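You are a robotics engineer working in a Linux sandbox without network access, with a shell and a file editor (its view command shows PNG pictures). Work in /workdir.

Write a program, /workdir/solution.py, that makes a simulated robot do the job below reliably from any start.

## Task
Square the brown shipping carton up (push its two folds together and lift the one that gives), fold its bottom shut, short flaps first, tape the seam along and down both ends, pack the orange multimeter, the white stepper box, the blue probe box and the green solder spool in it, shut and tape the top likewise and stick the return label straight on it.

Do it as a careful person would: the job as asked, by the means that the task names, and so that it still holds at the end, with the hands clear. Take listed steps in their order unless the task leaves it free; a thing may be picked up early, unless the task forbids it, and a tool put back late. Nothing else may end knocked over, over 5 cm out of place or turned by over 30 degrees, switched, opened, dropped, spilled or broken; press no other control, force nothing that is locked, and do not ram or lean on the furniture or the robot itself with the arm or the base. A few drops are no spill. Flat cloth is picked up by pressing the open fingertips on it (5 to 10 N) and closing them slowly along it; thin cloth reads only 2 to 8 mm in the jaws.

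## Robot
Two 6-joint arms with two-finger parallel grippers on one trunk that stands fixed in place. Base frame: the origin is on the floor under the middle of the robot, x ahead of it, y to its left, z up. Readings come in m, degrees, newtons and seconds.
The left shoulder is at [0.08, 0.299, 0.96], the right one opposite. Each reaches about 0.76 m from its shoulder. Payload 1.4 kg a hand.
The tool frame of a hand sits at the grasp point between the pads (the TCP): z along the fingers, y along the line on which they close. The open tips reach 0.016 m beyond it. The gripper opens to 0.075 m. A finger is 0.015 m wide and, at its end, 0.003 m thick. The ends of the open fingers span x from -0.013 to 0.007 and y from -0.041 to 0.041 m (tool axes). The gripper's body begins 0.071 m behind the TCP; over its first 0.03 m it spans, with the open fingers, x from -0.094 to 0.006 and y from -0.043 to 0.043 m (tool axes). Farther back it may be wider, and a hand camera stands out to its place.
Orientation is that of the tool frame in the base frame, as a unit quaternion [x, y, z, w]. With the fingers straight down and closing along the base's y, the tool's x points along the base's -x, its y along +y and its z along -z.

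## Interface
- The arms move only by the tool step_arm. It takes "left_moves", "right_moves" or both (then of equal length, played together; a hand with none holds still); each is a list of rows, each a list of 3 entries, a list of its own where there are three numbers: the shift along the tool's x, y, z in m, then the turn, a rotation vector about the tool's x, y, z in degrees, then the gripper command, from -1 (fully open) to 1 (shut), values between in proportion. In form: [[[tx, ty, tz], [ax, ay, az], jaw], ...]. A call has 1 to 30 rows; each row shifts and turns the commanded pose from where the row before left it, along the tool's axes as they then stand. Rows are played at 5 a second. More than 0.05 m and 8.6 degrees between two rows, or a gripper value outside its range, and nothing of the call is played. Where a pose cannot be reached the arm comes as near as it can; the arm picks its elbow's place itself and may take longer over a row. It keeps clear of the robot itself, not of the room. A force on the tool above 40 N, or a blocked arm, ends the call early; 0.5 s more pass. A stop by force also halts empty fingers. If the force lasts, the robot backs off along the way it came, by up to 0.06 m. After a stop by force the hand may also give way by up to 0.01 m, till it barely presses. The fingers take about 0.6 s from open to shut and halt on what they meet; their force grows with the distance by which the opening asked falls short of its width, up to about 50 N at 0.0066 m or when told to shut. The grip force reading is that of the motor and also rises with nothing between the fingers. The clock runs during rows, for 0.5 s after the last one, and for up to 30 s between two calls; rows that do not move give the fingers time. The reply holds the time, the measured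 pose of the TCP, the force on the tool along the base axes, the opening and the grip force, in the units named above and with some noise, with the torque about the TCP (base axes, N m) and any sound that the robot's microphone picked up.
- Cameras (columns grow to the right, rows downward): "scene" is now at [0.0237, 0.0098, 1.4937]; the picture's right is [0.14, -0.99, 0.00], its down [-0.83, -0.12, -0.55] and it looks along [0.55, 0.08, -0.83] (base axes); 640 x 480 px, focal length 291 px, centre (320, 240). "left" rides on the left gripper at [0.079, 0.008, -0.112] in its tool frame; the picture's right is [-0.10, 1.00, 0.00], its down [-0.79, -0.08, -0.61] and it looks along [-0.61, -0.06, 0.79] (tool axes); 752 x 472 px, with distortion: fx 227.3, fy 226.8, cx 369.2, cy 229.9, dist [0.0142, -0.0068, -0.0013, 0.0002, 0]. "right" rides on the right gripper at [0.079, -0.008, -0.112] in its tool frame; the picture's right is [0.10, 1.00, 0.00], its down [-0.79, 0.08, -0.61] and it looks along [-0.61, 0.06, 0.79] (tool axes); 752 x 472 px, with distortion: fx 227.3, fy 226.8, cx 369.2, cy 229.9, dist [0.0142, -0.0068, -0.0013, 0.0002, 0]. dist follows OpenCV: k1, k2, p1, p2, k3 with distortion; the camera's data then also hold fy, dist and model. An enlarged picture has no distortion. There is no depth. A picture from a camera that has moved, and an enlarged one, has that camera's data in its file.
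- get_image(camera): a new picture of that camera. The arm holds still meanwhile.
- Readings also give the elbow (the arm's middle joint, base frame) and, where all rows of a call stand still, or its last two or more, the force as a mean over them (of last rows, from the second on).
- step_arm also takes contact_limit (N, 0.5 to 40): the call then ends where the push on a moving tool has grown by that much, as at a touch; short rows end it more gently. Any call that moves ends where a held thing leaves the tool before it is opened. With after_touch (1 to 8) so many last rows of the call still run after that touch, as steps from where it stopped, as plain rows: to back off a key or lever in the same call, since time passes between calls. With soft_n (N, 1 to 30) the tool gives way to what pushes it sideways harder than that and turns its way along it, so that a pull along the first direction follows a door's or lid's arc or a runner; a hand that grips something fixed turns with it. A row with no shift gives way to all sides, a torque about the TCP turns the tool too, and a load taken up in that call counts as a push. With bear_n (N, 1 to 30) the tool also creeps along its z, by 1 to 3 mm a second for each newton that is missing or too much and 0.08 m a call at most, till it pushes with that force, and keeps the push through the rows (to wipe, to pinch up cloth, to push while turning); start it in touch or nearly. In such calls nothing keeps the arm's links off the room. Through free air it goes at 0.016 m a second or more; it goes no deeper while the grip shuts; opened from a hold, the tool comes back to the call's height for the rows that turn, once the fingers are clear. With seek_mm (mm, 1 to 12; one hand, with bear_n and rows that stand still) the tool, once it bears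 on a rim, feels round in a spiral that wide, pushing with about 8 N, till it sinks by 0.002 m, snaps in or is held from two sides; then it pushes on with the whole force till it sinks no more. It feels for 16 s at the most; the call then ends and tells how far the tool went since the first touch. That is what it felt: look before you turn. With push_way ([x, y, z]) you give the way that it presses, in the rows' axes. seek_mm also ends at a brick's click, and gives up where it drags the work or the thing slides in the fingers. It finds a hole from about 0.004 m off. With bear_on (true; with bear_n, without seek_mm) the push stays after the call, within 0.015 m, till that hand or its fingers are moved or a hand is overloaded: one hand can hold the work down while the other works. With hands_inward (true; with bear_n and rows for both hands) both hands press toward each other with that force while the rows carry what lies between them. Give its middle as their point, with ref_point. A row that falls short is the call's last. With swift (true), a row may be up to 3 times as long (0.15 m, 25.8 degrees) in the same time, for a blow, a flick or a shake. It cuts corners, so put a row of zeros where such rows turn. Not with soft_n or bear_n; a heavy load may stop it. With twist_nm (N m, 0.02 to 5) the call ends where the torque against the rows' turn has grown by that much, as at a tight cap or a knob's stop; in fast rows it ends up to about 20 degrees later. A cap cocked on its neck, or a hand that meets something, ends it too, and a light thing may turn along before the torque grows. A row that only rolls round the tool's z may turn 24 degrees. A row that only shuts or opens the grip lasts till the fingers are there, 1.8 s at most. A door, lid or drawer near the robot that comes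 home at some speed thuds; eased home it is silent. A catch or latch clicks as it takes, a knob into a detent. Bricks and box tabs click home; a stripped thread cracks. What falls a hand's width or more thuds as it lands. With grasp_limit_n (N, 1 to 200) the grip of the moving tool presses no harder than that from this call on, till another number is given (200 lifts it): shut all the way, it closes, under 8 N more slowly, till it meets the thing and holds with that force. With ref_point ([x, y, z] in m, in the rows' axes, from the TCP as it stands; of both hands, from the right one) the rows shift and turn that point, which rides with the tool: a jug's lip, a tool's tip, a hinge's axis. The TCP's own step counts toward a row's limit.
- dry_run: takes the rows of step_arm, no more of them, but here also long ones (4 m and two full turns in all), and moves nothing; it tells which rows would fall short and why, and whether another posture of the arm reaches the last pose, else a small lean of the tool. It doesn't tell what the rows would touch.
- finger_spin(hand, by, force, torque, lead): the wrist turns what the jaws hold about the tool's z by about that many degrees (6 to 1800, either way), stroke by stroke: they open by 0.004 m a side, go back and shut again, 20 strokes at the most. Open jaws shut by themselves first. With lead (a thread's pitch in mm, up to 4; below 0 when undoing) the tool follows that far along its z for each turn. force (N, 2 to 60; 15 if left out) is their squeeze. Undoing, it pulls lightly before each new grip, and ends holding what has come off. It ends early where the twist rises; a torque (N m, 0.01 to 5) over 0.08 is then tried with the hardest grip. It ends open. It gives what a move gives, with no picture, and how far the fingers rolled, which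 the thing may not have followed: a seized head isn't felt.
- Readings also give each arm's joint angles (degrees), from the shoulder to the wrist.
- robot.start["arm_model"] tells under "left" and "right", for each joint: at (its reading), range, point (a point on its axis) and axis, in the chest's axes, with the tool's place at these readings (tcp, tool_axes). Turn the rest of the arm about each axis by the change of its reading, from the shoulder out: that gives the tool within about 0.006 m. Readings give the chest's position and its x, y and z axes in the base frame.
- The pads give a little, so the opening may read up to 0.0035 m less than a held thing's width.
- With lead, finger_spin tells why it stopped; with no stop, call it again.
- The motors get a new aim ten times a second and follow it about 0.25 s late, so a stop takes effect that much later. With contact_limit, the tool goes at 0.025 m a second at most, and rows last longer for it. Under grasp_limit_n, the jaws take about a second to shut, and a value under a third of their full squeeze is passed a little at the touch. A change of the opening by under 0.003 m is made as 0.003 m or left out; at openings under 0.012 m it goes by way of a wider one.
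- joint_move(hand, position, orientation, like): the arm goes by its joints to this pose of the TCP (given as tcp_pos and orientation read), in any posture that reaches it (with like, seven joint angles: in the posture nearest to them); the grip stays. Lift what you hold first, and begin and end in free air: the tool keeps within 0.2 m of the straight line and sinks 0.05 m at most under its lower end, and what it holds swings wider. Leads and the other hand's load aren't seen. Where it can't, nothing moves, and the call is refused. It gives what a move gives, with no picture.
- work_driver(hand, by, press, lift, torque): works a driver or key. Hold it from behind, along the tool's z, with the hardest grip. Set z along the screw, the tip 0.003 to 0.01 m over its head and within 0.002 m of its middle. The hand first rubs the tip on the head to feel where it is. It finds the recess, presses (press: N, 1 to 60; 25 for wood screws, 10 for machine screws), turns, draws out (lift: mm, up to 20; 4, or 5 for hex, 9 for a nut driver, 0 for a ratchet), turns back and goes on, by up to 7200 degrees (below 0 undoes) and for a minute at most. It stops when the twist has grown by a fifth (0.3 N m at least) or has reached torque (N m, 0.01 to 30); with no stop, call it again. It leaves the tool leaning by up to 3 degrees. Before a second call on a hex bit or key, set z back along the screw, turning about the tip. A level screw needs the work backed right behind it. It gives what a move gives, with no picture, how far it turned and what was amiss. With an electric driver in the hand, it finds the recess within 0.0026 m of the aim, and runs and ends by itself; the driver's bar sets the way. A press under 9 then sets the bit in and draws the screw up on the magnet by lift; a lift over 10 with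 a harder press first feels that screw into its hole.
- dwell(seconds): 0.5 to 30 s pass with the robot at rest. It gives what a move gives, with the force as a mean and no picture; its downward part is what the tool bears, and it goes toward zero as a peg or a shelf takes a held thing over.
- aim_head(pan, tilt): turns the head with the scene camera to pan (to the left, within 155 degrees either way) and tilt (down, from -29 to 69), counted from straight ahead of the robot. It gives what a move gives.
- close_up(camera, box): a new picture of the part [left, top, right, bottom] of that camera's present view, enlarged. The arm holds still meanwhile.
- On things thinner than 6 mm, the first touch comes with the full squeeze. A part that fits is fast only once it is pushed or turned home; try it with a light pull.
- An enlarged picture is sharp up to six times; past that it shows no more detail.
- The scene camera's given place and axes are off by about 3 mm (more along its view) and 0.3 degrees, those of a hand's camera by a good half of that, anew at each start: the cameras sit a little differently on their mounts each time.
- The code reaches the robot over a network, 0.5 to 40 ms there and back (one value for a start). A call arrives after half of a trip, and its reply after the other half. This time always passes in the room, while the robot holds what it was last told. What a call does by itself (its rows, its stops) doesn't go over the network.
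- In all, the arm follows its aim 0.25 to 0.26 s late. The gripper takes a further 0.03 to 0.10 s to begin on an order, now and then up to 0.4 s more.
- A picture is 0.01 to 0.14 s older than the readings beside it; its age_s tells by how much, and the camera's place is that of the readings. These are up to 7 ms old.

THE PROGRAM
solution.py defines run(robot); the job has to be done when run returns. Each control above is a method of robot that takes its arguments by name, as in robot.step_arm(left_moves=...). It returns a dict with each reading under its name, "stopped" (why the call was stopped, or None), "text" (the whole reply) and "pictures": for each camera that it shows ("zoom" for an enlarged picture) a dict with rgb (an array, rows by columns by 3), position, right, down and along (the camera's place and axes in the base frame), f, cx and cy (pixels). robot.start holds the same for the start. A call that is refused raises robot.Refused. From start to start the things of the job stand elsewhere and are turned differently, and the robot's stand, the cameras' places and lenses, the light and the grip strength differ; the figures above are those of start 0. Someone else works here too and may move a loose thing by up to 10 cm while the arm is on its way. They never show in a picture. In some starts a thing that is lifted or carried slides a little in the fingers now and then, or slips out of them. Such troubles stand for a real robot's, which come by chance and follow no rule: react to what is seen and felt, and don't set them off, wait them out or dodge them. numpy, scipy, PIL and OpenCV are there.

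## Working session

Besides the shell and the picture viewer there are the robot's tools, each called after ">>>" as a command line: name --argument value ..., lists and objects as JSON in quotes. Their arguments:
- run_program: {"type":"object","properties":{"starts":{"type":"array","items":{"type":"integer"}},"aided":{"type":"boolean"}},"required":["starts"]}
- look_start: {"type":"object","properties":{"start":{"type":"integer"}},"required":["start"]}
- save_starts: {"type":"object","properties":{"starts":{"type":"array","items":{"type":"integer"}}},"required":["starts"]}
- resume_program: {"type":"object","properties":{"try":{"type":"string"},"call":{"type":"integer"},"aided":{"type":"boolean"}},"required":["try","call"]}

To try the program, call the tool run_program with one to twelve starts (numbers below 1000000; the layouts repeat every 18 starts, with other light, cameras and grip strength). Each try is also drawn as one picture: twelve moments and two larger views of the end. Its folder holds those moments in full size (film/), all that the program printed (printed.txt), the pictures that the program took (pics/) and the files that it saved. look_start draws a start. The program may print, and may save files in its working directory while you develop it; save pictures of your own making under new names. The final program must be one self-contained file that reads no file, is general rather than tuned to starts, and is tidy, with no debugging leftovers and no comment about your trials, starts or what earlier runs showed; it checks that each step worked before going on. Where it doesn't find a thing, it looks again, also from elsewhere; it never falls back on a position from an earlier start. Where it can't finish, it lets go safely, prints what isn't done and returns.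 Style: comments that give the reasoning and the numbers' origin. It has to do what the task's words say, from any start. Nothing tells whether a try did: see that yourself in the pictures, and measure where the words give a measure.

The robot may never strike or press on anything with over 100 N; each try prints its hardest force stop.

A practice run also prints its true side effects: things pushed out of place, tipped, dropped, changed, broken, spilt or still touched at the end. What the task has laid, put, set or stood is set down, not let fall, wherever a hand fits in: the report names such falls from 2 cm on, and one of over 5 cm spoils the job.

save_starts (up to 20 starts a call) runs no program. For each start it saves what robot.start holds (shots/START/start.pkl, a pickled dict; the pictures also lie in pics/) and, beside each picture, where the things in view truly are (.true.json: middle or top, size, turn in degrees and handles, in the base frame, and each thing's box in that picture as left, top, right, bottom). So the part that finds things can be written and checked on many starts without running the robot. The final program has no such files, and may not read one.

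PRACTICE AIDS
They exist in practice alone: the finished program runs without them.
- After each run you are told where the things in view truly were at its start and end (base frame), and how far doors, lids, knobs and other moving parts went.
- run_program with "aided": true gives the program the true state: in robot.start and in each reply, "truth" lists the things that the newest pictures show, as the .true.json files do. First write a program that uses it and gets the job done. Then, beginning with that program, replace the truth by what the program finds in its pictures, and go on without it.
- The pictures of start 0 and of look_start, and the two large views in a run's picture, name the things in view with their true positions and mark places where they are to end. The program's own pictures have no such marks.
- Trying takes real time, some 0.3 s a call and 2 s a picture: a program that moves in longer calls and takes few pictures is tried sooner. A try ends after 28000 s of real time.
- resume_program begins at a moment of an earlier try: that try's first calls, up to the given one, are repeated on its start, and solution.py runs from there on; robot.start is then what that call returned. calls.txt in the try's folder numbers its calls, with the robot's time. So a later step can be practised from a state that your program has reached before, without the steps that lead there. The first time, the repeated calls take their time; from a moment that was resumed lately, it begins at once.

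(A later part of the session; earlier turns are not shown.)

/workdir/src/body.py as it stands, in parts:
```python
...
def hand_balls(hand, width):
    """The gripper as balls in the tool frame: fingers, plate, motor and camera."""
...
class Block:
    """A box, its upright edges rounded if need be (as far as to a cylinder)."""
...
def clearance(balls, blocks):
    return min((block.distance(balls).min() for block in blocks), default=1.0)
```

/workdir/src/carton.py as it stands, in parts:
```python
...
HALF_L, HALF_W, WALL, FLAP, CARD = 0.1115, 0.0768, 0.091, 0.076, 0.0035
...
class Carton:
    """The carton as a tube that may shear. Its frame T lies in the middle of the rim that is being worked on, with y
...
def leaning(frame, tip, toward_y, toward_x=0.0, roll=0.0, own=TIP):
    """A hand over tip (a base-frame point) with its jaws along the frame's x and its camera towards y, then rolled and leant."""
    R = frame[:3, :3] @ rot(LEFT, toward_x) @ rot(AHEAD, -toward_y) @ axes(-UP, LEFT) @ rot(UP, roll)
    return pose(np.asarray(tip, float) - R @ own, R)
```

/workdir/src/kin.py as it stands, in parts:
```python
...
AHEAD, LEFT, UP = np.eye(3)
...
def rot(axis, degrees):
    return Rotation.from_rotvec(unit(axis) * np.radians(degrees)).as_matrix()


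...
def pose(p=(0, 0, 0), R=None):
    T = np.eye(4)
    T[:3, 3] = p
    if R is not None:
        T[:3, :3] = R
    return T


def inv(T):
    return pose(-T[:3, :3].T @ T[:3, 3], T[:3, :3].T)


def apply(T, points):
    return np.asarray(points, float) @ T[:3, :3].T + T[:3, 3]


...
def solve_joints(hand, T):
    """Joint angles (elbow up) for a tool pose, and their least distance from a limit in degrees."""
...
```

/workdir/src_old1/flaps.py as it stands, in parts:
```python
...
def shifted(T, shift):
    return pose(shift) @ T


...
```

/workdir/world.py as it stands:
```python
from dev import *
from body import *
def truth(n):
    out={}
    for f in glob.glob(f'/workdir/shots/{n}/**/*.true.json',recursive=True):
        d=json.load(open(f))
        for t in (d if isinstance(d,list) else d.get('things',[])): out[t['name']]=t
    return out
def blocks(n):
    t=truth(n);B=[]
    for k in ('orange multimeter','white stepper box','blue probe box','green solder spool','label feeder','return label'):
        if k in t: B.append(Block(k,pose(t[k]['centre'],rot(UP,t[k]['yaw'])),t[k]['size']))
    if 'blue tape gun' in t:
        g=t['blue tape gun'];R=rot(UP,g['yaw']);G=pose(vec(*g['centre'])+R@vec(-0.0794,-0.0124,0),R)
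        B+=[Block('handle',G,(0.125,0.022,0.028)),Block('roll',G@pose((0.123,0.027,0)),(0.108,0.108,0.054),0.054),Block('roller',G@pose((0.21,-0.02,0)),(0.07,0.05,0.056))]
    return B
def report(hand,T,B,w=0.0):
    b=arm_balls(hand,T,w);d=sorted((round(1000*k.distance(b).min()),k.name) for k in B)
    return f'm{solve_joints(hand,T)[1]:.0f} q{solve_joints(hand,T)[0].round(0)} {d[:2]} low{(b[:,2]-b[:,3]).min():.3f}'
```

```bash
cd /workdir && cat > t18.py <<'EOF'
from world import *
from flaps import *
SZ={'m':(0.056,0.11,0.031),'s':(0.052,0.052,0.038),'p':(0.04,0.07,0.024),'o':(0.052,0.052,0.028)}
H={'m':'left','s':'left','p':'left','o':'right'}
def thing(k,T): return Block(k,T@pose((0,0,SZ[k][2]/2)),SZ[k],0.026 if k=='o' else 0)
def ev(box,lay,verbose=True):
    B=box.blocks();B=[b for b in B if 'lower' not in b.name];res=[]
    for k,(x,y) in lay.items():
        F=box.T@pose((x,y,-WALL+0.006));h=H[k];w=SZ[k][0]+0.008;hb=hand_balls(h,w);out=[]
        for turn,lam,sig,al in product((0,180),range(-40,45,10),(0,6,12,18),(-0.02,0,0.02) if k=='m' else (0,)):
            f=F@pose(R=rot(UP,turn));tip=apply(f,(0,al,max(0.009,SZ[k][2]-0.018)))
            T=leaning(f,tip,lam,-np.sign(x)*sig*(1 if turn==0 else -1))
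            m=min(solve_joints(h,T)[1],solve_joints(h,shifted(T,0.2*UP))[1])
            if m<0: continue
            b=hb.copy();b[:,:3]=apply(T,b[:,:3]);c=clearance(b,B)
            out.append((round(min(c*1000,m)-0.15*sig,1),round(c*1000),round(m),turn,lam,sig,al))
        out.sort(reverse=True);res.append(out[0][0] if out else -99)
        if verbose: print(' ',k,out[:5])
        B.append(thing(k,F))
    return res
if __name__=='__main__':
  for lay in ({'m':(-0.031,0.04),'s':(-0.033,-0.06),'p':(0.036,0.05),'o':(0.036,-0.055)},{'m':(-0.028,0.045),'s':(0.028,-0.025),'p':(0.038,0.055),'o':(-0.025,-0.07)},{'m':(0.028,0.045),'s':(-0.028,-0.025),'p':(-0.038,0.055),'o':(0.025,-0.07)}):
    for p in ((0.44,0,0),(0.44,0,-25),(0.44,0,25)):
        print(lay,p);ev(Carton(*p,under=90),lay)
EOF
python3 t18.py | cut -c1-190
```

```text
{'m': (-0.031, 0.04), 's': (-0.033, -0.06), 'p': (0.036, 0.05), 'o': (0.036, -0.055)} (0.44, 0, 0)
  m [(np.float64(-3.5), -3, 7, 0, 10, 0, 0.02), (np.float64(-4.4), -4, 10, 180, -40, 0, -0.02), (np.float64(-4.5), -4, 16, 0, 20, 0, 0.02), (np.float64(-5.3), -4, 10, 180, -40, 6, -0.02), (n
  s [(np.float64(0.9), 4, 5, 0, 40, 18, 0), (np.float64(-0.3), 2, 19, 0, 40, 12, 0), (np.float64(-1.9), -2, 36, 0, 40, 0, 0), (np.float64(-1.9), -2, 20, 0, 30, 0, 0), (np.float64(-2.4), -2, 
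  p [(np.float64(-5.2), -5, 0, 0, 20, 0, 0), (np.float64(-5.6), -4, 1, 0, 0, 12, 0), (np.float64(-5.6), -5, 1, 0, 10, 6, 0), (np.float64(-6.1), -5, 15, 0, 20, 6, 0), (np.float64(-6.5), -4, 1
  o [(np.float64(-4.1), -4, 12, 0, -40, 0, 0), (np.float64(-4.2), -3, 15, 180, 20, 6, 0), (np.float64(-4.7), -4, 2, 180, 10, 6, 0), (np.float64(-4.9), -5, 1, 180, 20, 0, 0), (np.float64(-5.0
{'m': (-0.031, 0.04), 's': (-0.033, -0.06), 'p': (0.036, 0.05), 'o': (0.036, -0.055)} (0.44, 0, -25)
  m [(np.float64(-4.4), -4, 0, 180, -40, 0, -0.02), (np.float64(-6.3), -6, 2, 0, 30, 0, -0.02), (np.float64(-6.5), -6, 1, 0, 30, 0, 0), (np.float64(-6.9), -7, 1, 180, -20, 0, -0.02), (np.flo
  s [(np.float64(-2.0), -2, 12, 180, -30, 0, 0), (np.float64(-2.0), -2, 11, 0, 40, 0, 0), (np.float64(-2.0), -2, 7, 180, -20, 0, 0), (np.float64(-2.0), -2, 5, 0, 30, 0, 0), (np.float64(-2.5)
  p [(np.float64(-4.4), -2, 16, 180, 20, 18, 0), (np.float64(-5.4), -3, 9, 180, 30, 18, 0), (np.float64(-5.6), -4, 3, 0, 0, 12, 0), (np.float64(-6.5), -4, 20, 0, 0, 18, 0), (np.float64(-6.5)
  o [(np.float64(-4.2), -3, 27, 180, 20, 6, 0), (np.float64(-4.7), -4, 10, 180, 10, 6, 0), (np.float64(-5.0), -5, 20, 180, 20, 0, 0), (np.float64(-5.0), -5, 2, 180, 10, 0, 0), (np.float64(-5
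{'m': (-0.031, 0.04), 's': (-0.033, -0.06), 'p': (0.036, 0.05), 'o': (0.036, -0.055)} (0.44, 0, 25)
  m [(np.float64(-3.5), -3, 11, 0, 10, 0, 0.02), (np.float64(-4.4), -3, 6, 0, 10, 6, 0.02), (np.float64(-4.5), -4, 26, 0, 20, 0, 0.02), (np.float64(-5.3), -3, 0, 0, 10, 12, 0.02), (np.float6
  s [(np.float64(1.3), 3, 3, 0, 30, 12, 0), (np.float64(0.9), 4, 32, 0, 40, 18, 0), (np.float64(-0.3), 2, 36, 0, 40, 12, 0), (np.float64(-2.0), -2, 44, 0, 40, 0, 0), (np.float64(-2.0), -2, 2
  p [(np.float64(-5.0), -5, 0, 0, 10, 0, 0), (np.float64(-5.2), -5, 20, 0, 20, 0, 0), (np.float64(-5.6), -5, 9, 0, 10, 6, 0), (np.float64(-6.1), -5, 26, 0, 20, 6, 0), (np.float64(-6.5), -4, 
  o [(np.float64(-5.1), -3, 10, 180, 20, 12, 0), (np.float64(-5.6), -4, 8, 180, 10, 12, 0), (np.float64(-5.9), -4, 6, 0, -40, 12, 0), (np.float64(-6.1), -3, 16, 0, 20, 18, 0), (np.float64(-6
{'m': (-0.028, 0.045), 's': (0.028, -0.025), 'p': (0.038, 0.055), 'o': (-0.025, -0.07)} (0.44, 0, 0)
  m [(np.float64(-1.7), -2, 14, 0, 20, 0, -0.02), (np.float64(-2.2), -2, 25, 0, 30, 0, -0.02), (np.float64(-2.2), -2, 1, 0, 10, 0, -0.02), (np.float64(-2.5), -3, 15, 0, 20, 0, 0), (np.float6
  s [(np.float64(1.0), 4, 4, 0, 10, 18, 0), (np.float64(-5.1), -5, 22, 0, 40, 0, 0), (np.float64(-6.0), -4, 12, 0, 20, 12, 0), (np.float64(-6.0), -5, 34, 0, 40, 6, 0), (np.float64(-6.9), -4,
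  p [(np.float64(-4.1), -4, 12, 180, -40, 0, 0), (np.float64(-4.2), -3, 15, 0, 20, 6, 0), (np.float64(-4.7), -4, 2, 0, 10, 6, 0), (np.float64(-5.0), -4, 12, 180, -40, 6, 0), (np.float64(-5.1
  o [(np.float64(-2.2), -2, 7, 180, 10, 0, 0), (np.float64(-3.1), -3, 12, 0, -40, 0, 0), (np.float64(-3.7), -4, 16, 180, 20, 0, 0), (np.float64(-4.0), -3, 12, 0, -40, 6, 0), (np.float64(-4.3
{'m': (-0.028, 0.045), 's': (0.028, -0.025), 'p': (0.038, 0.055), 'o': (-0.025, -0.07)} (0.44, 0, -25)
  m [(np.float64(-2.2), -2, 1, 0, 30, 0, -0.02), (np.float64(-5.8), -6, 2, 180, -40, 0, 0), (np.float64(-7.0), -7, 0, 180, -30, 0, -0.02), (np.float64(-7.6), -8, 0, 180, -20, 0, -0.02), (np.
  s [(np.float64(1.0), 4, 19, 0, 10, 18, 0), (np.float64(-4.4), -2, 3, 180, 20, 18, 0), (np.float64(-6.0), -4, 8, 0, 20, 12, 0), (np.float64(-6.2), -3, 13, 180, 10, 18, 0), (np.float64(-6.9)
  p [(np.float64(-5.1), -3, 9, 0, 20, 12, 0), (np.float64(-5.4), -3, 16, 180, 20, 18, 0), (np.float64(-5.4), -3, 9, 180, 30, 18, 0), (np.float64(-5.6), -4, 7, 0, 10, 12, 0), (np.float64(-5.9
  o [(np.float64(-2.2), -2, 13, 180, 10, 0, 0), (np.float64(-3.7), -4, 27, 180, 20, 0, 0), (np.float64(-4.2), -3, 8, 180, 10, 6, 0), (np.float64(-4.6), -4, 23, 180, 20, 6, 0), (np.float64(-5
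{'m': (-0.028, 0.045), 's': (0.028, -0.025), 'p': (0.038, 0.055), 'o': (-0.025, -0.07)} (0.44, 0, 25)
  m [(np.float64(-1.7), -2, 23, 0, 20, 0, -0.02), (np.float64(-2.2), -2, 39, 0, 30, 0, -0.02), (np.float64(-2.2), -2, 4, 0, 10, 0, -0.02), (np.float64(-2.5), -3, 25, 0, 20, 0, 0), (np.float6
  s [(np.float64(-5.1), -5, 43, 0, 40, 0, 0), (np.float64(-6.0), -4, 9, 0, 20, 12, 0), (np.float64(-6.0), -5, 48, 0, 40, 6, 0), (np.float64(-6.9), -4, 20, 0, 20, 18, 0), (np.float64(-6.9), -
  p [(np.float64(-4.2), -3, 27, 0, 20, 6, 0), (np.float64(-4.7), -4, 10, 0, 10, 6, 0), (np.float64(-5.1), -3, 33, 0, 20, 12, 0), (np.float64(-5.6), -4, 17, 0, 10, 12, 0), (np.float64(-6.0), 
  o []
{'m': (0.028, 0.045), 's': (-0.028, -0.025), 'p': (-0.038, 0.055), 'o': (0.025, -0.07)} (0.44, 0, 0)
  m [(np.float64(-2.2), -2, 14, 0, 30, 0, -0.02), (np.float64(-2.5), -3, 1, 0, 20, 0, 0), (np.float64(-2.6), -2, 13, 0, 20, 6, -0.02), (np.float64(-3.1), -2, 25, 0, 30, 6, -0.02), (np.float6
  s [(np.float64(-4.2), -4, 6, 0, 20, 0, 0), (np.float64(-5.1), -5, 35, 0, 40, 0, 0), (np.float64(-6.0), -5, 27, 0, 40, 6, 0), (np.float64(-6.9), -5, 18, 0, 40, 12, 0), (np.float64(-7.8), -5
  p [(np.float64(-4.1), -4, 8, 180, -40, 0, 0), (np.float64(-4.2), -3, 9, 0, 20, 6, 0), (np.float64(-5.0), -4, 9, 180, -40, 6, 0), (np.float64(-5.9), -4, 9, 180, -40, 12, 0), (np.float64(-6.
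  o [(np.float64(-3.1), -3, 14, 0, -40, 0, 0), (np.float64(-3.7), -4, 7, 180, 20, 0, 0), (np.float64(-4.0), -3, 14, 0, -40, 6, 0), (np.float64(-4.2), -3, 8, 180, 10, 6, 0), (np.float64(-4.3)
{'m': (0.028, 0.045), 's': (-0.028, -0.025), 'p': (-0.038, 0.055), 'o': (0.025, -0.07)} (0.44, 0, -25)
  m [(np.float64(9.8), 13, 13, 0, -10, 18, -0.02), (np.float64(3.9), 7, 9, 0, -20, 18, 0), (np.float64(1.9), 4, 4, 180, 10, 12, 0.02), (np.float64(1.0), 4, 19, 180, 10, 18, 0.02), (np.float6
  s [(np.float64(-3.7), -4, 4, 180, -20, 0, 0), (np.float64(-5.1), -5, 6, 0, 40, 0, 0), (np.float64(-15.6), -16, 2, 0, 30, 0, 0), (np.float64(-26.5), -26, 9, 180, -30, 0, 0), (np.float64(-30
  p [(np.float64(-4.1), -4, 3, 180, -40, 0, 0), (np.float64(-7.0), -7, 2, 0, 20, 0, 0), (np.float64(-7.0), -7, 0, 0, 10, 0, 0), (np.float64(-7.8), -8, 4, 180, -30, 0, 0), (np.float64(-10.2),
  o [(np.float64(-2.2), -2, 8, 180, 10, 0, 0), (np.float64(-3.7), -4, 23, 180, 20, 0, 0), (np.float64(-4.2), -3, 14, 180, 10, 6, 0), (np.float64(-4.6), -4, 29, 180, 20, 6, 0), (np.float64(-5
{'m': (0.028, 0.045), 's': (-0.028, -0.025), 'p': (-0.038, 0.055), 'o': (0.025, -0.07)} (0.44, 0, 25)
  m [(np.float64(-1.7), -2, 16, 0, 20, 0, -0.02), (np.float64(-2.2), -2, 33, 0, 30, 0, -0.02), (np.float64(-2.5), -3, 19, 0, 20, 0, 0), (np.float64(-2.6), -2, 23, 0, 20, 6, -0.02), (np.float
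  s [(np.float64(-4.2), -4, 7, 0, 20, 0, 0), (np.float64(-5.1), -5, 50, 0, 40, 0, 0), (np.float64(-6.0), -5, 47, 0, 40, 6, 0), (np.float64(-6.9), -5, 43, 0, 40, 12, 0), (np.float64(-7.8), -5
  p [(np.float64(-4.2), -3, 23, 0, 20, 6, 0), (np.float64(-4.7), -4, 7, 0, 10, 6, 0), (np.float64(-5.1), -3, 18, 0, 20, 12, 0), (np.float64(-5.6), -4, 2, 0, 10, 12, 0), (np.float64(-6.0), -3
  o [(np.float64(-4.9), -3, 7, 0, -40, 12, 0), (np.float64(-5.5), -4, 12, 180, 20, 12, 0), (np.float64(-5.8), -3, 19, 0, -40, 18, 0), (np.float64(-6.1), -4, 11, 0, -30, 12, 0), (np.float64(-
```

```bash
cd /workdir && cat > t18.py <<'EOF'
from world import *
from flaps import *
SZ={'m':(0.056,0.11,0.031),'s':(0.052,0.052,0.038),'p':(0.04,0.07,0.024),'o':(0.052,0.052,0.028)}
H={'m':'left','s':'left','p':'left','o':'right'}
def thing(k,T): return Block(k,T@pose((0,0,SZ[k][2]/2)),SZ[k],0.026 if k=='o' else 0)
def room(box,b):
    p=apply(inv(box.T),b[:,:3]);ins=np.minimum(HALF_W-np.abs(p[:,0]),HALF_L-np.abs(p[:,1]))-CARD/2;ab=p[:,2]-FLAP
    d=np.where((ins>0)&(ab>0),np.hypot(ins,ab),np.maximum(ins,ab))
    return min((d-b[:,3]).min(),(p[:,2]+WALL-0.006-b[:,3]).min())
def ev(box,lay,n=2):
    B=[];res=[]
    for k,(x,y) in lay.items():
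        F=box.T@pose((x,y,-WALL+0.006));h=H[k];w=SZ[k][0]+0.008;hb=hand_balls(h,w);out=[]
        for turn,lam,sig,al in product((0,180),range(-30,35,6),(0,6,12,18),(-0.02,0,0.02) if k=='m' else (0,)):
            f=F@pose(R=rot(UP,turn));tip=apply(f,(0,al,SZ[k][2]-0.016+0.005+SZ[k][0]/2*np.sin(np.radians(sig))))
            T=leaning(f,tip,lam,-np.sign(x)*sig*(1 if turn==0 else -1))
            m=min(solve_joints(h,T)[1],solve_joints(h,shifted(T,0.19*UP))[1])+4
            if m<0: continue
            b=hb.copy();b[:,:3]=apply(T,b[:,:3]);c=min(clearance(b,B),room(box,b))
            out.append((round(min(c*1000,m)-0.1*sig),round(c*1000),round(m),turn,lam,sig,round(al*100)))
        out.sort(reverse=True);res.append((k,out[:n]))
        B.append(thing(k,F))
    return res
if __name__=='__main__':
  for lay in ({'m':(0.039,0.04),'s':(-0.02,-0.01),'p':(-0.026,0.062),'o':(0,-0.072)},{'m':(0.039,-0.04),'s':(-0.02,0.01),'p':(-0.026,-0.062),'o':(0,0.072)}):
    print(lay)
    for p in ((0.42,0.02,0),(0.45,0,0),(0.45,0,-25),(0.45,0,25),(0.45,0,52)):
        print(p,*[f'{k}{o[0] if o else None}' for k,o in ev(Carton(*p,under=90),lay,1)])
EOF
python3 t18.py | cut -c1-190
```

```text
{'m': (0.039, 0.04), 's': (-0.02, -0.01), 'p': (-0.026, 0.062), 'o': (0, -0.072)}
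(0.42, 0.02, 0) m(1, 3, 8, 0, -6, 18, -2) s(-3, -2, 1, 180, -12, 12, 0) p(-19, -19, 2, 0, -6, 0, 0) o(-26, -24, 2, 180, 6, 18, 0)
(0.45, 0, 0) m(-10, -8, 4, 0, -6, 18, 2) s(-3, -2, 1, 180, -12, 6, 0) p(-36, -36, 6, 0, 6, 0, 0) o(-37, -35, 4, 180, 12, 18, 0)
(0.45, 0, -25) m(1, 3, 5, 0, -6, 18, -2) s(-11, -11, 3, 180, -18, 0, 0) p(-47, -47, 0, 0, 12, 0, 0) o(-26, -24, 5, 180, 6, 18, 0)
(0.45, 0, 25) m(-17, -16, 5, 0, 0, 18, 2) s(-16, -16, 5, 0, 18, 0, 0) p(-36, -36, 9, 0, 6, 0, 0) oNone
(0.45, 0, 52) m(-26, -24, 5, 0, 6, 18, 2) s(-26, -26, 25, 0, 24, 0, 0) p(-36, -36, 8, 0, 6, 6, 0) o(-3, -1, 3, 180, -24, 18, 0)
{'m': (0.039, -0.04), 's': (-0.02, 0.01), 'p': (-0.026, -0.062), 'o': (0, 0.072)}
(0.42, 0.02, 0) m(1, 2, 27, 0, 12, 18, 2) s(-11, -11, 2, 0, 6, 0, 0) p(1, 1, 32, 0, 30, 0, 0) o(-9, -9, 8, 180, 30, 0, 0)
(0.45, 0, 0) m(0, 2, 28, 0, 30, 18, -2) s(-12, -12, 0, 180, -6, 0, 0) p(1, 1, 23, 0, 30, 0, 0) oNone
(0.45, 0, -25) m(1, 3, 23, 180, -6, 18, -2) s(-31, -31, 2, 180, -18, 0, 0) p(1, 1, 9, 0, 30, 0, 0) oNone
(0.45, 0, 25) m(0, 2, 25, 0, 30, 18, -2) s(-36, -36, 16, 0, 18, 0, 0) p(1, 1, 23, 0, 30, 0, 0) o(-3, -1, 0, 0, -24, 18, 0)
(0.45, 0, 52) m(0, 2, 15, 0, 30, 18, -2) s(-36, -36, 17, 0, 18, 6, 0) p(1, 1, 15, 0, 30, 6, 0) oNone
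```

```bash
cd /workdir && cat exp/flib.py exp/e30.py
```

```text
def steps(g,box,h,name,finger,seqs,key):
    log(name,'margins',[round(g.arm[h].margin(finger(s[-1]))) for s in seqs])
    for s in seqs:
        push_flap(g,box,h,name,finger,s);show(g,s[-1],[h]);T=tlog(g)
        if key in T and s[-1]>40 and T[key]['now']<s[-1]-35: pic(g,box,dots=True);need(False,key)
def corner(box,a,lean=62,y=0.082,r=0.035):
    return leaning(box.flap('far',a),box.on_flap('far',a,r,0,y),lean)
def short(g,box,h,key):
    s=SIDE[h]
    f=lambda a,off=0.006:leaning(box.T,box.on_flap(h,a,np.interp(a,(0,45,90),(0.056,0.066,0.06)),off,0.055),s*32,-20,90-90*s)
    g.swing(h,shifted(f(0,0.035),0.05*UP));g.reach({h:f(0,0.025)},{h:SHUT});g.move({h:f(0,0.008)},speed=0.008)
    steps(g,box,h,h,f,((0,7,15,22,30),(45,60),(75,90,105,122)),key)
    push_flap(g,box,h,h,f,(100,75,55),(2,0,0));g.move({h:shifted(g.goal(h),box.way(0,0.03*s,0.07))})
    return replace(box,**{h:62})
def carry(g,h,box,to,lift=0.008):
    own=inv(box.T)@g.goal(h);g.move({h:[g.goal(h)]*2},push={h:vec(0,0,0)})
    g.move({h:[shifted(box.T@own,lift*UP),shifted(to.T@own,lift*UP),to.T@own]},speed=0.008,turn=3);g.settle(h);return to
def shut_flaps(g,box,st,end):
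    box=see(g,box,'skew')
    need(pinch(g,'right',leaning(box.T,box.on_flap('far',0,0.048,0,-0.035),-50,0,180),0.06*UP),'far pinch')
    box=see(g,box,'skew');pic(g,box,0.12,True)
    box=short(g,box,'left',f'left {end} flap')
    box=see(g,box,'skew')
    need(pinch(g,'left',corner(box,0),box.way(0,0.05,0.03)),'corner');let_go(g,'right',0.07*UP)
    box=carry(g,'left',box,replace(box,x=0.43,y=-0.04,yaw=10))
    box=see(g,box,'skew')
    box=short(g,box,'right',f'right {end} flap')
    keep(g,'short',st,box)
    bridge(g,box,st,end)
def bridge(g,box,st,end):
    box=see(g,box,'skew')
    B=lambda z:leaning(box.T,apply(box.T,(-0.027,0.056,z)),-40,own=vec(-0.008,0,0.016))
    log('bridge margin',g.arm['right'].margin(B(0)),g.arm['right'].margin(B(0.1)))
    g.arm['right'].push_at=vec(-0.05,0,-0.02)
    g.swing('right',B(0.12));g.reach({'right':B(0.05)})
    g.move({'right':[B(-0.008)]*3},speed=0.008,push={'right':-6*UP});show(g,'bridged');tlog(g);pic(g,box,0.13,True)
    g.move({'left':[corner(box,0)]*2},push={'left':-5*UP})
    for seq in ((8,15,22,30),(40,50)):
        g.move({'left':[corner(box,a) for a in seq]},speed=0.008,turn=4);show(g,seq[-1]);tlog(g)
    pic(g,box,0.13)
    g.move({'right':[B(0.02),shifted(B(0.13),box.way(-0.015))]},speed=0.012,push={'right':vec(0,0,0)});tlog(g,'trapped');pic(g,box,0.13)
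    keep(g,'trapped',st,replace(box,far=50,left=88,right=88))
Z=vec(0,0,0)
def long_flaps(g,box,st,end):
    g.swing('right',parked('right'))
    g.move({'left':[corner(box,a) for a in (58,65,72)]},speed=0.008,turn=4);tlog(g)
    g.move({'left':[corner(box,a) for a in (60,48,36)]},speed=0.01,push={'left':Z})
    let_go(g,'left',box.way(0,0.05,0.02),0.02);g.swing('left',parked('left'));box=see(g,replace(box,far=35),'far')
    need(pinch(g,'right',leaning(box.T,box.on_flap('near',0,0.045,0,-0.0),-15,0,180),0.06*UP),'near pinch')
    box=carry(g,'right',box,replace(box,x=0.445,y=-0.03,yaw=55));box=see(g,box)
    keep(g,'turned',st,box)
    return finish(g,box,st,end)
def finish(g,box,st,end):
    own=vec(0,-0.039,0.016);g.arm['left'].push_at=own
    f=lambda a,off=0.004:leaning(box.T,box.on_flap('far',a,np.interp(a,(30,60,90),(0.064,0.066,0.062)),off,0.03),45,np.interp(a,(0,90),(10,25)),0,own)
    g.swing('left',shifted(f(30,0.025),0.06*UP));g.reach({'left':f(30,0.02)},{'left':OPEN})
    for s,F in (((30,45),(0,2)),((60,),(5,)),((75,90),(5.5,6))):
        push_flap(g,box,'left','far',f,s,F);show(g,s[-1],['left']);tlog(g)
    pic(g,box,0.15)
    g.move({'left':[g.goal('left')]*2},{'left':jaw_for(0.064)},push={'left':-10*UP});show(g,'held',['left']);let_go(g,'right',0.07*UP);tlog(g)
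    f=lambda a,off=0.005:leaning(box.T,box.on_flap('near',a,np.interp(a,(0,45,90),(0.058,0.066,0.058)),off,0.0),-12,-45,-90)
    g.arm['right'].push_at=TIP
    g.swing('right',shifted(f(0,0.035),0.05*UP));g.reach({'right':f(0,0.025)},{'right':SHUT});g.move({'right':f(0,0.008)},speed=0.008);pic(g,box,0.15)
    steps(g,box,'right','near',f,((0,7,15),(22,30),(45,60),(75,90)),f'front {end} flap');pic(g,box,0.15)
    keep(g,'both',st,replace(box,near=90))
    g.move({'right':[f(a) for a in (70,50,40)]},speed=0.01,push={'right':Z});g.swing('right',parked('right'))
    g.move({'left':shifted(g.goal('left'),box.way(0.02,0,0.07))},speed=0.01,push={'left':Z});g.swing('left',parked('left'))
    box=see(g,replace(box,far=45,near=45),'far','near');pic(g,box,0.15)
    keep(g,'creased',st,box)
def trial(robot):
    g,st=resume(robot,'054_start0','trapped');box=Carton(**st['box'])
    box=long_flaps(g,box,st,'bottom')
```

```bash
cd /workdir && cat > t19.py <<'EOF'
from t18 import *
for p in ((0.42,0.0,-38),(0.45,-0.03,-38),(0.45,-0.03,-15)):
  box=Carton(*p,under=90);print(p)
  for turn,y in ((0,0.05),(180,-0.05)):
    for z in (0.035,0.07,0.1,0.14,0.18,0.22):
        row=[]
        for x,sig in ((-0.018,0),(0.0,10),(0.02,18),(0.03,30),(0.03,40)):
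            f=box.T@pose((x,y,-WALL))@pose(R=rot(UP,turn));T=leaning(f,apply(f,(0,0,z)),-18,-sig*(1 if turn==0 else -1))
            b=hand_balls('left',0.06);b[:,:3]=apply(T,b[:,:3]);row.append(f"{solve_joints('left',T)[1]:4.0f}/{1000*room(box,b):3.0f}")
        print(turn,z,*row)
EOF
python3 t19.py
```

```text
(0.42, 0.0, -38)
0 0.035   35/  5   36/  9   36/ 15   36/ -8   36/-36
0 0.07   29/  5   36/  9   36/ 18   36/ 10   36/-13
0 0.1   24/  5   36/ 10   36/ 18   36/ 15   36/  5
0 0.14   16/ 12   31/ 17   36/ 23   36/ 15   36/ 12
0 0.18    7/ 26   22/ 40   34/ 31   36/ 31   36/ 37
0 0.22   -3/ 56   13/ 62   25/ 65   36/ 67   36/ 64
180 0.035   32/  5   33/  9   32/ 12   32/ -8   32/-36
180 0.07   31/  5   33/  9   32/ 18   32/ 10   32/-13
180 0.1   26/  5   33/ 10   32/ 18   32/ 15   32/  5
180 0.14   18/ 12   33/ 17   32/ 23   32/ 15   32/ 12
180 0.18   10/ 26   24/ 40   32/ 31   32/ 31   32/ 37
180 0.22   -1/ 56   15/ 62   27/ 65   32/ 67   32/ 64
(0.45, -0.03, -38)
0 0.035   24/  5   36/  9   36/ 15   36/ -8   35/-36
0 0.07   19/  5   35/  9   36/ 18   36/ 10   35/-13
0 0.1   13/  5   30/ 10   36/ 18   36/ 15   35/  5
0 0.14    4/ 12   22/ 17   34/ 23   36/ 15   35/ 12
0 0.18  -17/ 26   12/ 40   26/ 31   36/ 31   35/ 37
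0 0.22  -34/ 56   -4/ 62   14/ 65   36/ 67   35/ 64
180 0.035   28/  5   31/  9   31/ 12   31/ -8   31/-36
180 0.07   22/  5   31/  9   31/ 18   31/ 10   31/-13
180 0.1   16/  5   31/ 10   31/ 18   31/ 15   31/  5
180 0.14    8/ 12   25/ 17   31/ 23   31/ 15   31/ 12
180 0.18   -6/ 26   16/ 40   29/ 31   31/ 31   31/ 37
180 0.22  -29/ 56    4/ 62   19/ 65   31/ 67   31/ 64
(0.45, -0.03, -15)
0 0.035   -1/  5   19/  9   27/ 15   43/ -8   51/-36
0 0.07  -16/  5   16/  9   24/ 18   42/ 10   51/-13
0 0.1  -21/  5   10/ 10   20/ 18   39/ 15   51/  5
0 0.14  -32/ 12   -5/ 17   11/ 23   34/ 15   50/ 12
0 0.18  -44/ 26  -26/ 40  -11/ 31   27/ 31   45/ 37
0 0.22  -60/ 56  -42/ 62  -31/ 65   16/ 67   38/ 64
180 0.035    6/  5    6/  9    7/ 12    9/ -8   10/-36
180 0.07    6/  5    6/  9    7/ 18    9/ 10   10/-13
180 0.1    6/  5    6/ 10    7/ 18    9/ 15   10/  5
180 0.14    6/ 12    6/ 17    7/ 23    9/ 15   10/ 12
180 0.18    6/ 26    6/ 40    7/ 31    9/ 31   10/ 37
180 0.22    3/ 56    6/ 62    7/ 65    9/ 67   10/ 64
```

```bash
cd /workdir && cat exp/gunlib.py exp/tp.py && sed -n '/^def second_end/,/^def trial/p' exp/e31.py && cat exp/e32.py && cat build.py
```

```text
ROLLER=vec(0.229,-0.033,0)
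COM=vec(0.11,0.01,0)
def grasp(tau,u,side,w=-0.005):
    t=np.radians(tau)
    return pose((u,0,w),axes((np.sin(t),0,-np.cos(t)),(side,0,0)))
def gun_at(p,d,psi):
    s,c=np.sin(np.radians(psi)),np.cos(np.radians(psi))
    u=-UP*c+d*s;v=-d*c-UP*s;R=np.column_stack([u,v,np.cross(u,v)])
    return pose(p-R@ROLLER,R)
def raised(T,h): return pose((0,0,h))@T
def take(g,G,gr,W):
    T=G@gr;a=g.arm['right']
    g.swing('right',raised(T,0.09));g.reach({'right':raised(T,0.04)},{'right':jaw_for(0.048)});g.reach({'right':T})
    g.grip('right',SHUT);g.grip('right',SHUT);show(g,'gripped',['right'])
    a.weight,a.weight_at=W,apply(inv(gr),COM)
    g.move({'right':raised(T,0.04)},speed=0.008)
def put(g,G,gr):
    T=G@gr;a=g.arm['right']
    g.reach({'right':raised(T,0.03)},speed=0.02);g.reach({'right':raised(T,0.002)},speed=0.008)
    a.weight=0;g.move({'right':[T]*3})
    g.grip('right',jaw_for(0.048));g.move({'right':raised(T,0.09)})
def felt(g,h):
    """force that the tool exerts at push_at, from the joints' deflection"""
    a=g.arm[h];q=a.joints_for(a.goal);miss=q-a.joints_for(g.at(h))
    J=np.array([joint_torques(h,q,a.push_at,e) for e in np.eye(3)]).T/STIFFNESS[:,None]
    return a.push+np.linalg.lstsq(J/DEAD_BAND[:,None],miss/DEAD_BAND,rcond=None)[0]
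Z=vec(0,0,0)
A=grasp(0,0.02,-1);B=grasp(15,0.04,1)
def fetch(g):
    G=pose((0.4297,-0.288,0.771),rot(UP,10))
    take(g,G,A,4.0)
    G2=pose((0.36,-0.38,0.771),rot(UP,62))
    g.move({'right':raised(G2@A,0.06)},speed=0.02);put(g,G2,A)
    take(g,G2,B,4.0);g.move({'right':raised(G2@B,0.2)})
def astride(g,box):
    P=lambda z:leaning(box.T,apply(box.T,(0,0.06,z+0.002)),50)
    g.arm['left'].push_at=TIP
    log('astride margin',g.arm['left'].margin(P(0.1)),g.arm['left'].margin(P(0)))
    g.swing('left',P(0.10));g.reach({'left':P(0.065)},{'left':OPEN})
    for z,F,w in ((0.04,2,0.075),(0.02,6,0.065),(0.005,9,0.055),(0.002,12,0.05)):
        g.move({'left':[P(z)]*2},{'left':jaw_for(w)},speed=0.008,push={'left':-F*UP})
    show(g,'astride',['left']);tlog(g)
R_=0.012
def tools(g,box):
    d=box.way(y=1);g.arm['right'].push_at=apply(inv(B),ROLLER)
    T=lambda y,z,psi:gun_at(apply(box.T,(0,y,z+0.002)),d,psi)@B
    def rep(n,half=None):
        r=apply(inv(box.T)@g.at('right')@inv(B),ROLLER);log(n,f'[{g.robot.n}] roller',r,'miss',((r-apply(inv(box.T)@g.goal('right')@inv(B),ROLLER))*1000).round(),'felt',(box.T[:3,:3].T@felt(g,'right')).round(1),'margin',round(g.arm['right'].margin(g.goal('right'))))
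        if half: pic(g,apply(box.T,r),half)
    return T,rep,lambda y,z:{'right':d*y+UP*z}
def first_end(g,box):
    T,rep,F=tools(g,box);y0=-HALF_L-R_;p=5
    g.move({'right':T(y0-0.03,0.06,p)},speed=0.02)
    g.move({'right':T(y0-0.03,-0.035,p)},speed=0.01)
    g.reach({'right':T(y0-0.008,-0.045,p)});rep('before',0.12)
    g.move({'right':[T(y0,-0.045,p)]*4},speed=0.004,push=F(4,0));rep('on wall')
    g.move({'right':[T(y0,-0.008,p)]*2},speed=0.005);rep('up')
    g.move({'right':[T(y0,-0.008,p)]*2},speed=0.005,push=F(0,0))
    g.move({'right':[T(y0,R_+0.003,p),T(y0+0.022,R_+0.002,p)]},speed=0.005)
    g.move({'right':[T(y0+0.022,R_-0.002,p)]*3},speed=0.005,push=F(0,-4));rep('on top')
    g.move({'right':[T(-0.04,R_-0.002,p)]*2},speed=0.005);rep('laid',0.14);tlog(g)
def side_hold(g,box):
    L=g.goal('left');g.move({'left':[shifted(L,0.003*UP)]*2},push={'left':Z});g.move({'left':shifted(L,box.way(0,0.03,0.04))})
    R=box.T[:3,:3]@axes(-rot(UP,37)@vec(np.sin(np.radians(57)),0,np.cos(np.radians(57))),-UP)@rot(UP,-70)
    H=lambda z:pose(apply(box.T,(0.058,0.03,z+0.002))-R@TIP,R)
    log('hold margin',g.arm['left'].margin(H(0)))
    g.move({'left':H(0.04)},{'left':SHUT});g.reach({'left':H(0.012)});g.move({'left':[H(0.002)]*3},speed=0.005,push={'left':-12*UP});show(g,'side',['left']);tlog(g)
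def second_end(g,box):
    T,rep,F=tools(g,box);y1=HALF_L+R_
    g.move({'right':[T(0.10,R_-0.002,-25)]*2},speed=0.008,turn=3);rep('end',0.16);tlog(g)
def trial(robot):
def trial(robot):
    g,st=resume(robot,'059_start0','end');box=Carton(**st['box'])
    T,rep,F=tools(g,box);y1=HALF_L+R_
    g.move({'right':[T(0.108,R_-0.002,-30)]*2},speed=0.005,turn=3);rep('edge')
    g.move({'right':[T(0.108,R_+0.001,-30)]*2},speed=0.005,push=F(0,0))
    g.move({'right':[T(y1+0.005,R_,-40),T(y1+0.005,-0.012,-47)]},speed=0.005,turn=3);rep('round')
    g.move({'right':[T(y1,-0.014,-47)]*3},speed=0.005,push=F(-4,0));rep('wall')
    g.move({'right':[T(y1,-0.05,-47)]*2},speed=0.005);rep('down',0.12);tlog(g)
    keep(g,'down',st,box)
    g.move({'right':[T(y1+0.002,-0.05,-47)]*2},speed=0.005,push=F(0,0))
    g.move({'right':[T(y1+0.008,-0.056,-47)]*2},speed=0.005);rep('off')
    g.move({'right':[T(y1+0.015,-0.065,-30)]*2},speed=0.005,turn=3);rep('a')
    g.move({'right':[T(y1+0.022,-0.062,-10)]*2},speed=0.005,turn=3);rep('b',0.1)
    g.move({'right':[T(y1+0.035,-0.055,5)]*2},speed=0.005,turn=3);rep('c',0.1)
    g.move({'right':[T(y1+0.05,-0.02,5)]*2},speed=0.005,turn=3);rep('d',0.1)
    g.move({'right':[T(y1+0.05,0.06,5)]*2},speed=0.01,turn=3);rep('e');tlog(g)
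    L=g.goal('left');g.move({'left':[shifted(L,0.003*UP)]*2},push={'left':Z});g.move({'left':shifted(L,0.05*UP)});g.swing('left',parked('left'))
    G2=pose((0.36,-0.38,0.771),rot(UP,62));g.move({'right':[shifted(g.goal('right'),0.04*UP),raised(G2@B,0.25),raised(G2@B,0.06)]});put(g,G2,B)
    g.swing('right',parked('right'));pic(g,box,0.14);pic(g,vec(0.45,-0.2,0.77),0.1);tlog(g)
    keep(g,'taped',st,box)
"""Concatenate src parts into solution.py:  python3 build.py part1 part2 ..."""
import sys,re,os
parts=sys.argv[1:]
names=[os.path.basename(f)[:-3] for f in os.listdir('src') if f.endswith('.py')]
out=[]
for p in parts:
    f=p if p.endswith('.py') else f'src/{p}.py'
    t=open(f).read()
    t=re.sub(r'^from (%s) import .*\n'%'|'.join(names),'',t,flags=re.M)
    out.append(t.strip('\n'))
open('solution.py','w').write('\n\n\n'.join(out)+'\n')
compile(open('solution.py').read(),'solution.py','exec')
```

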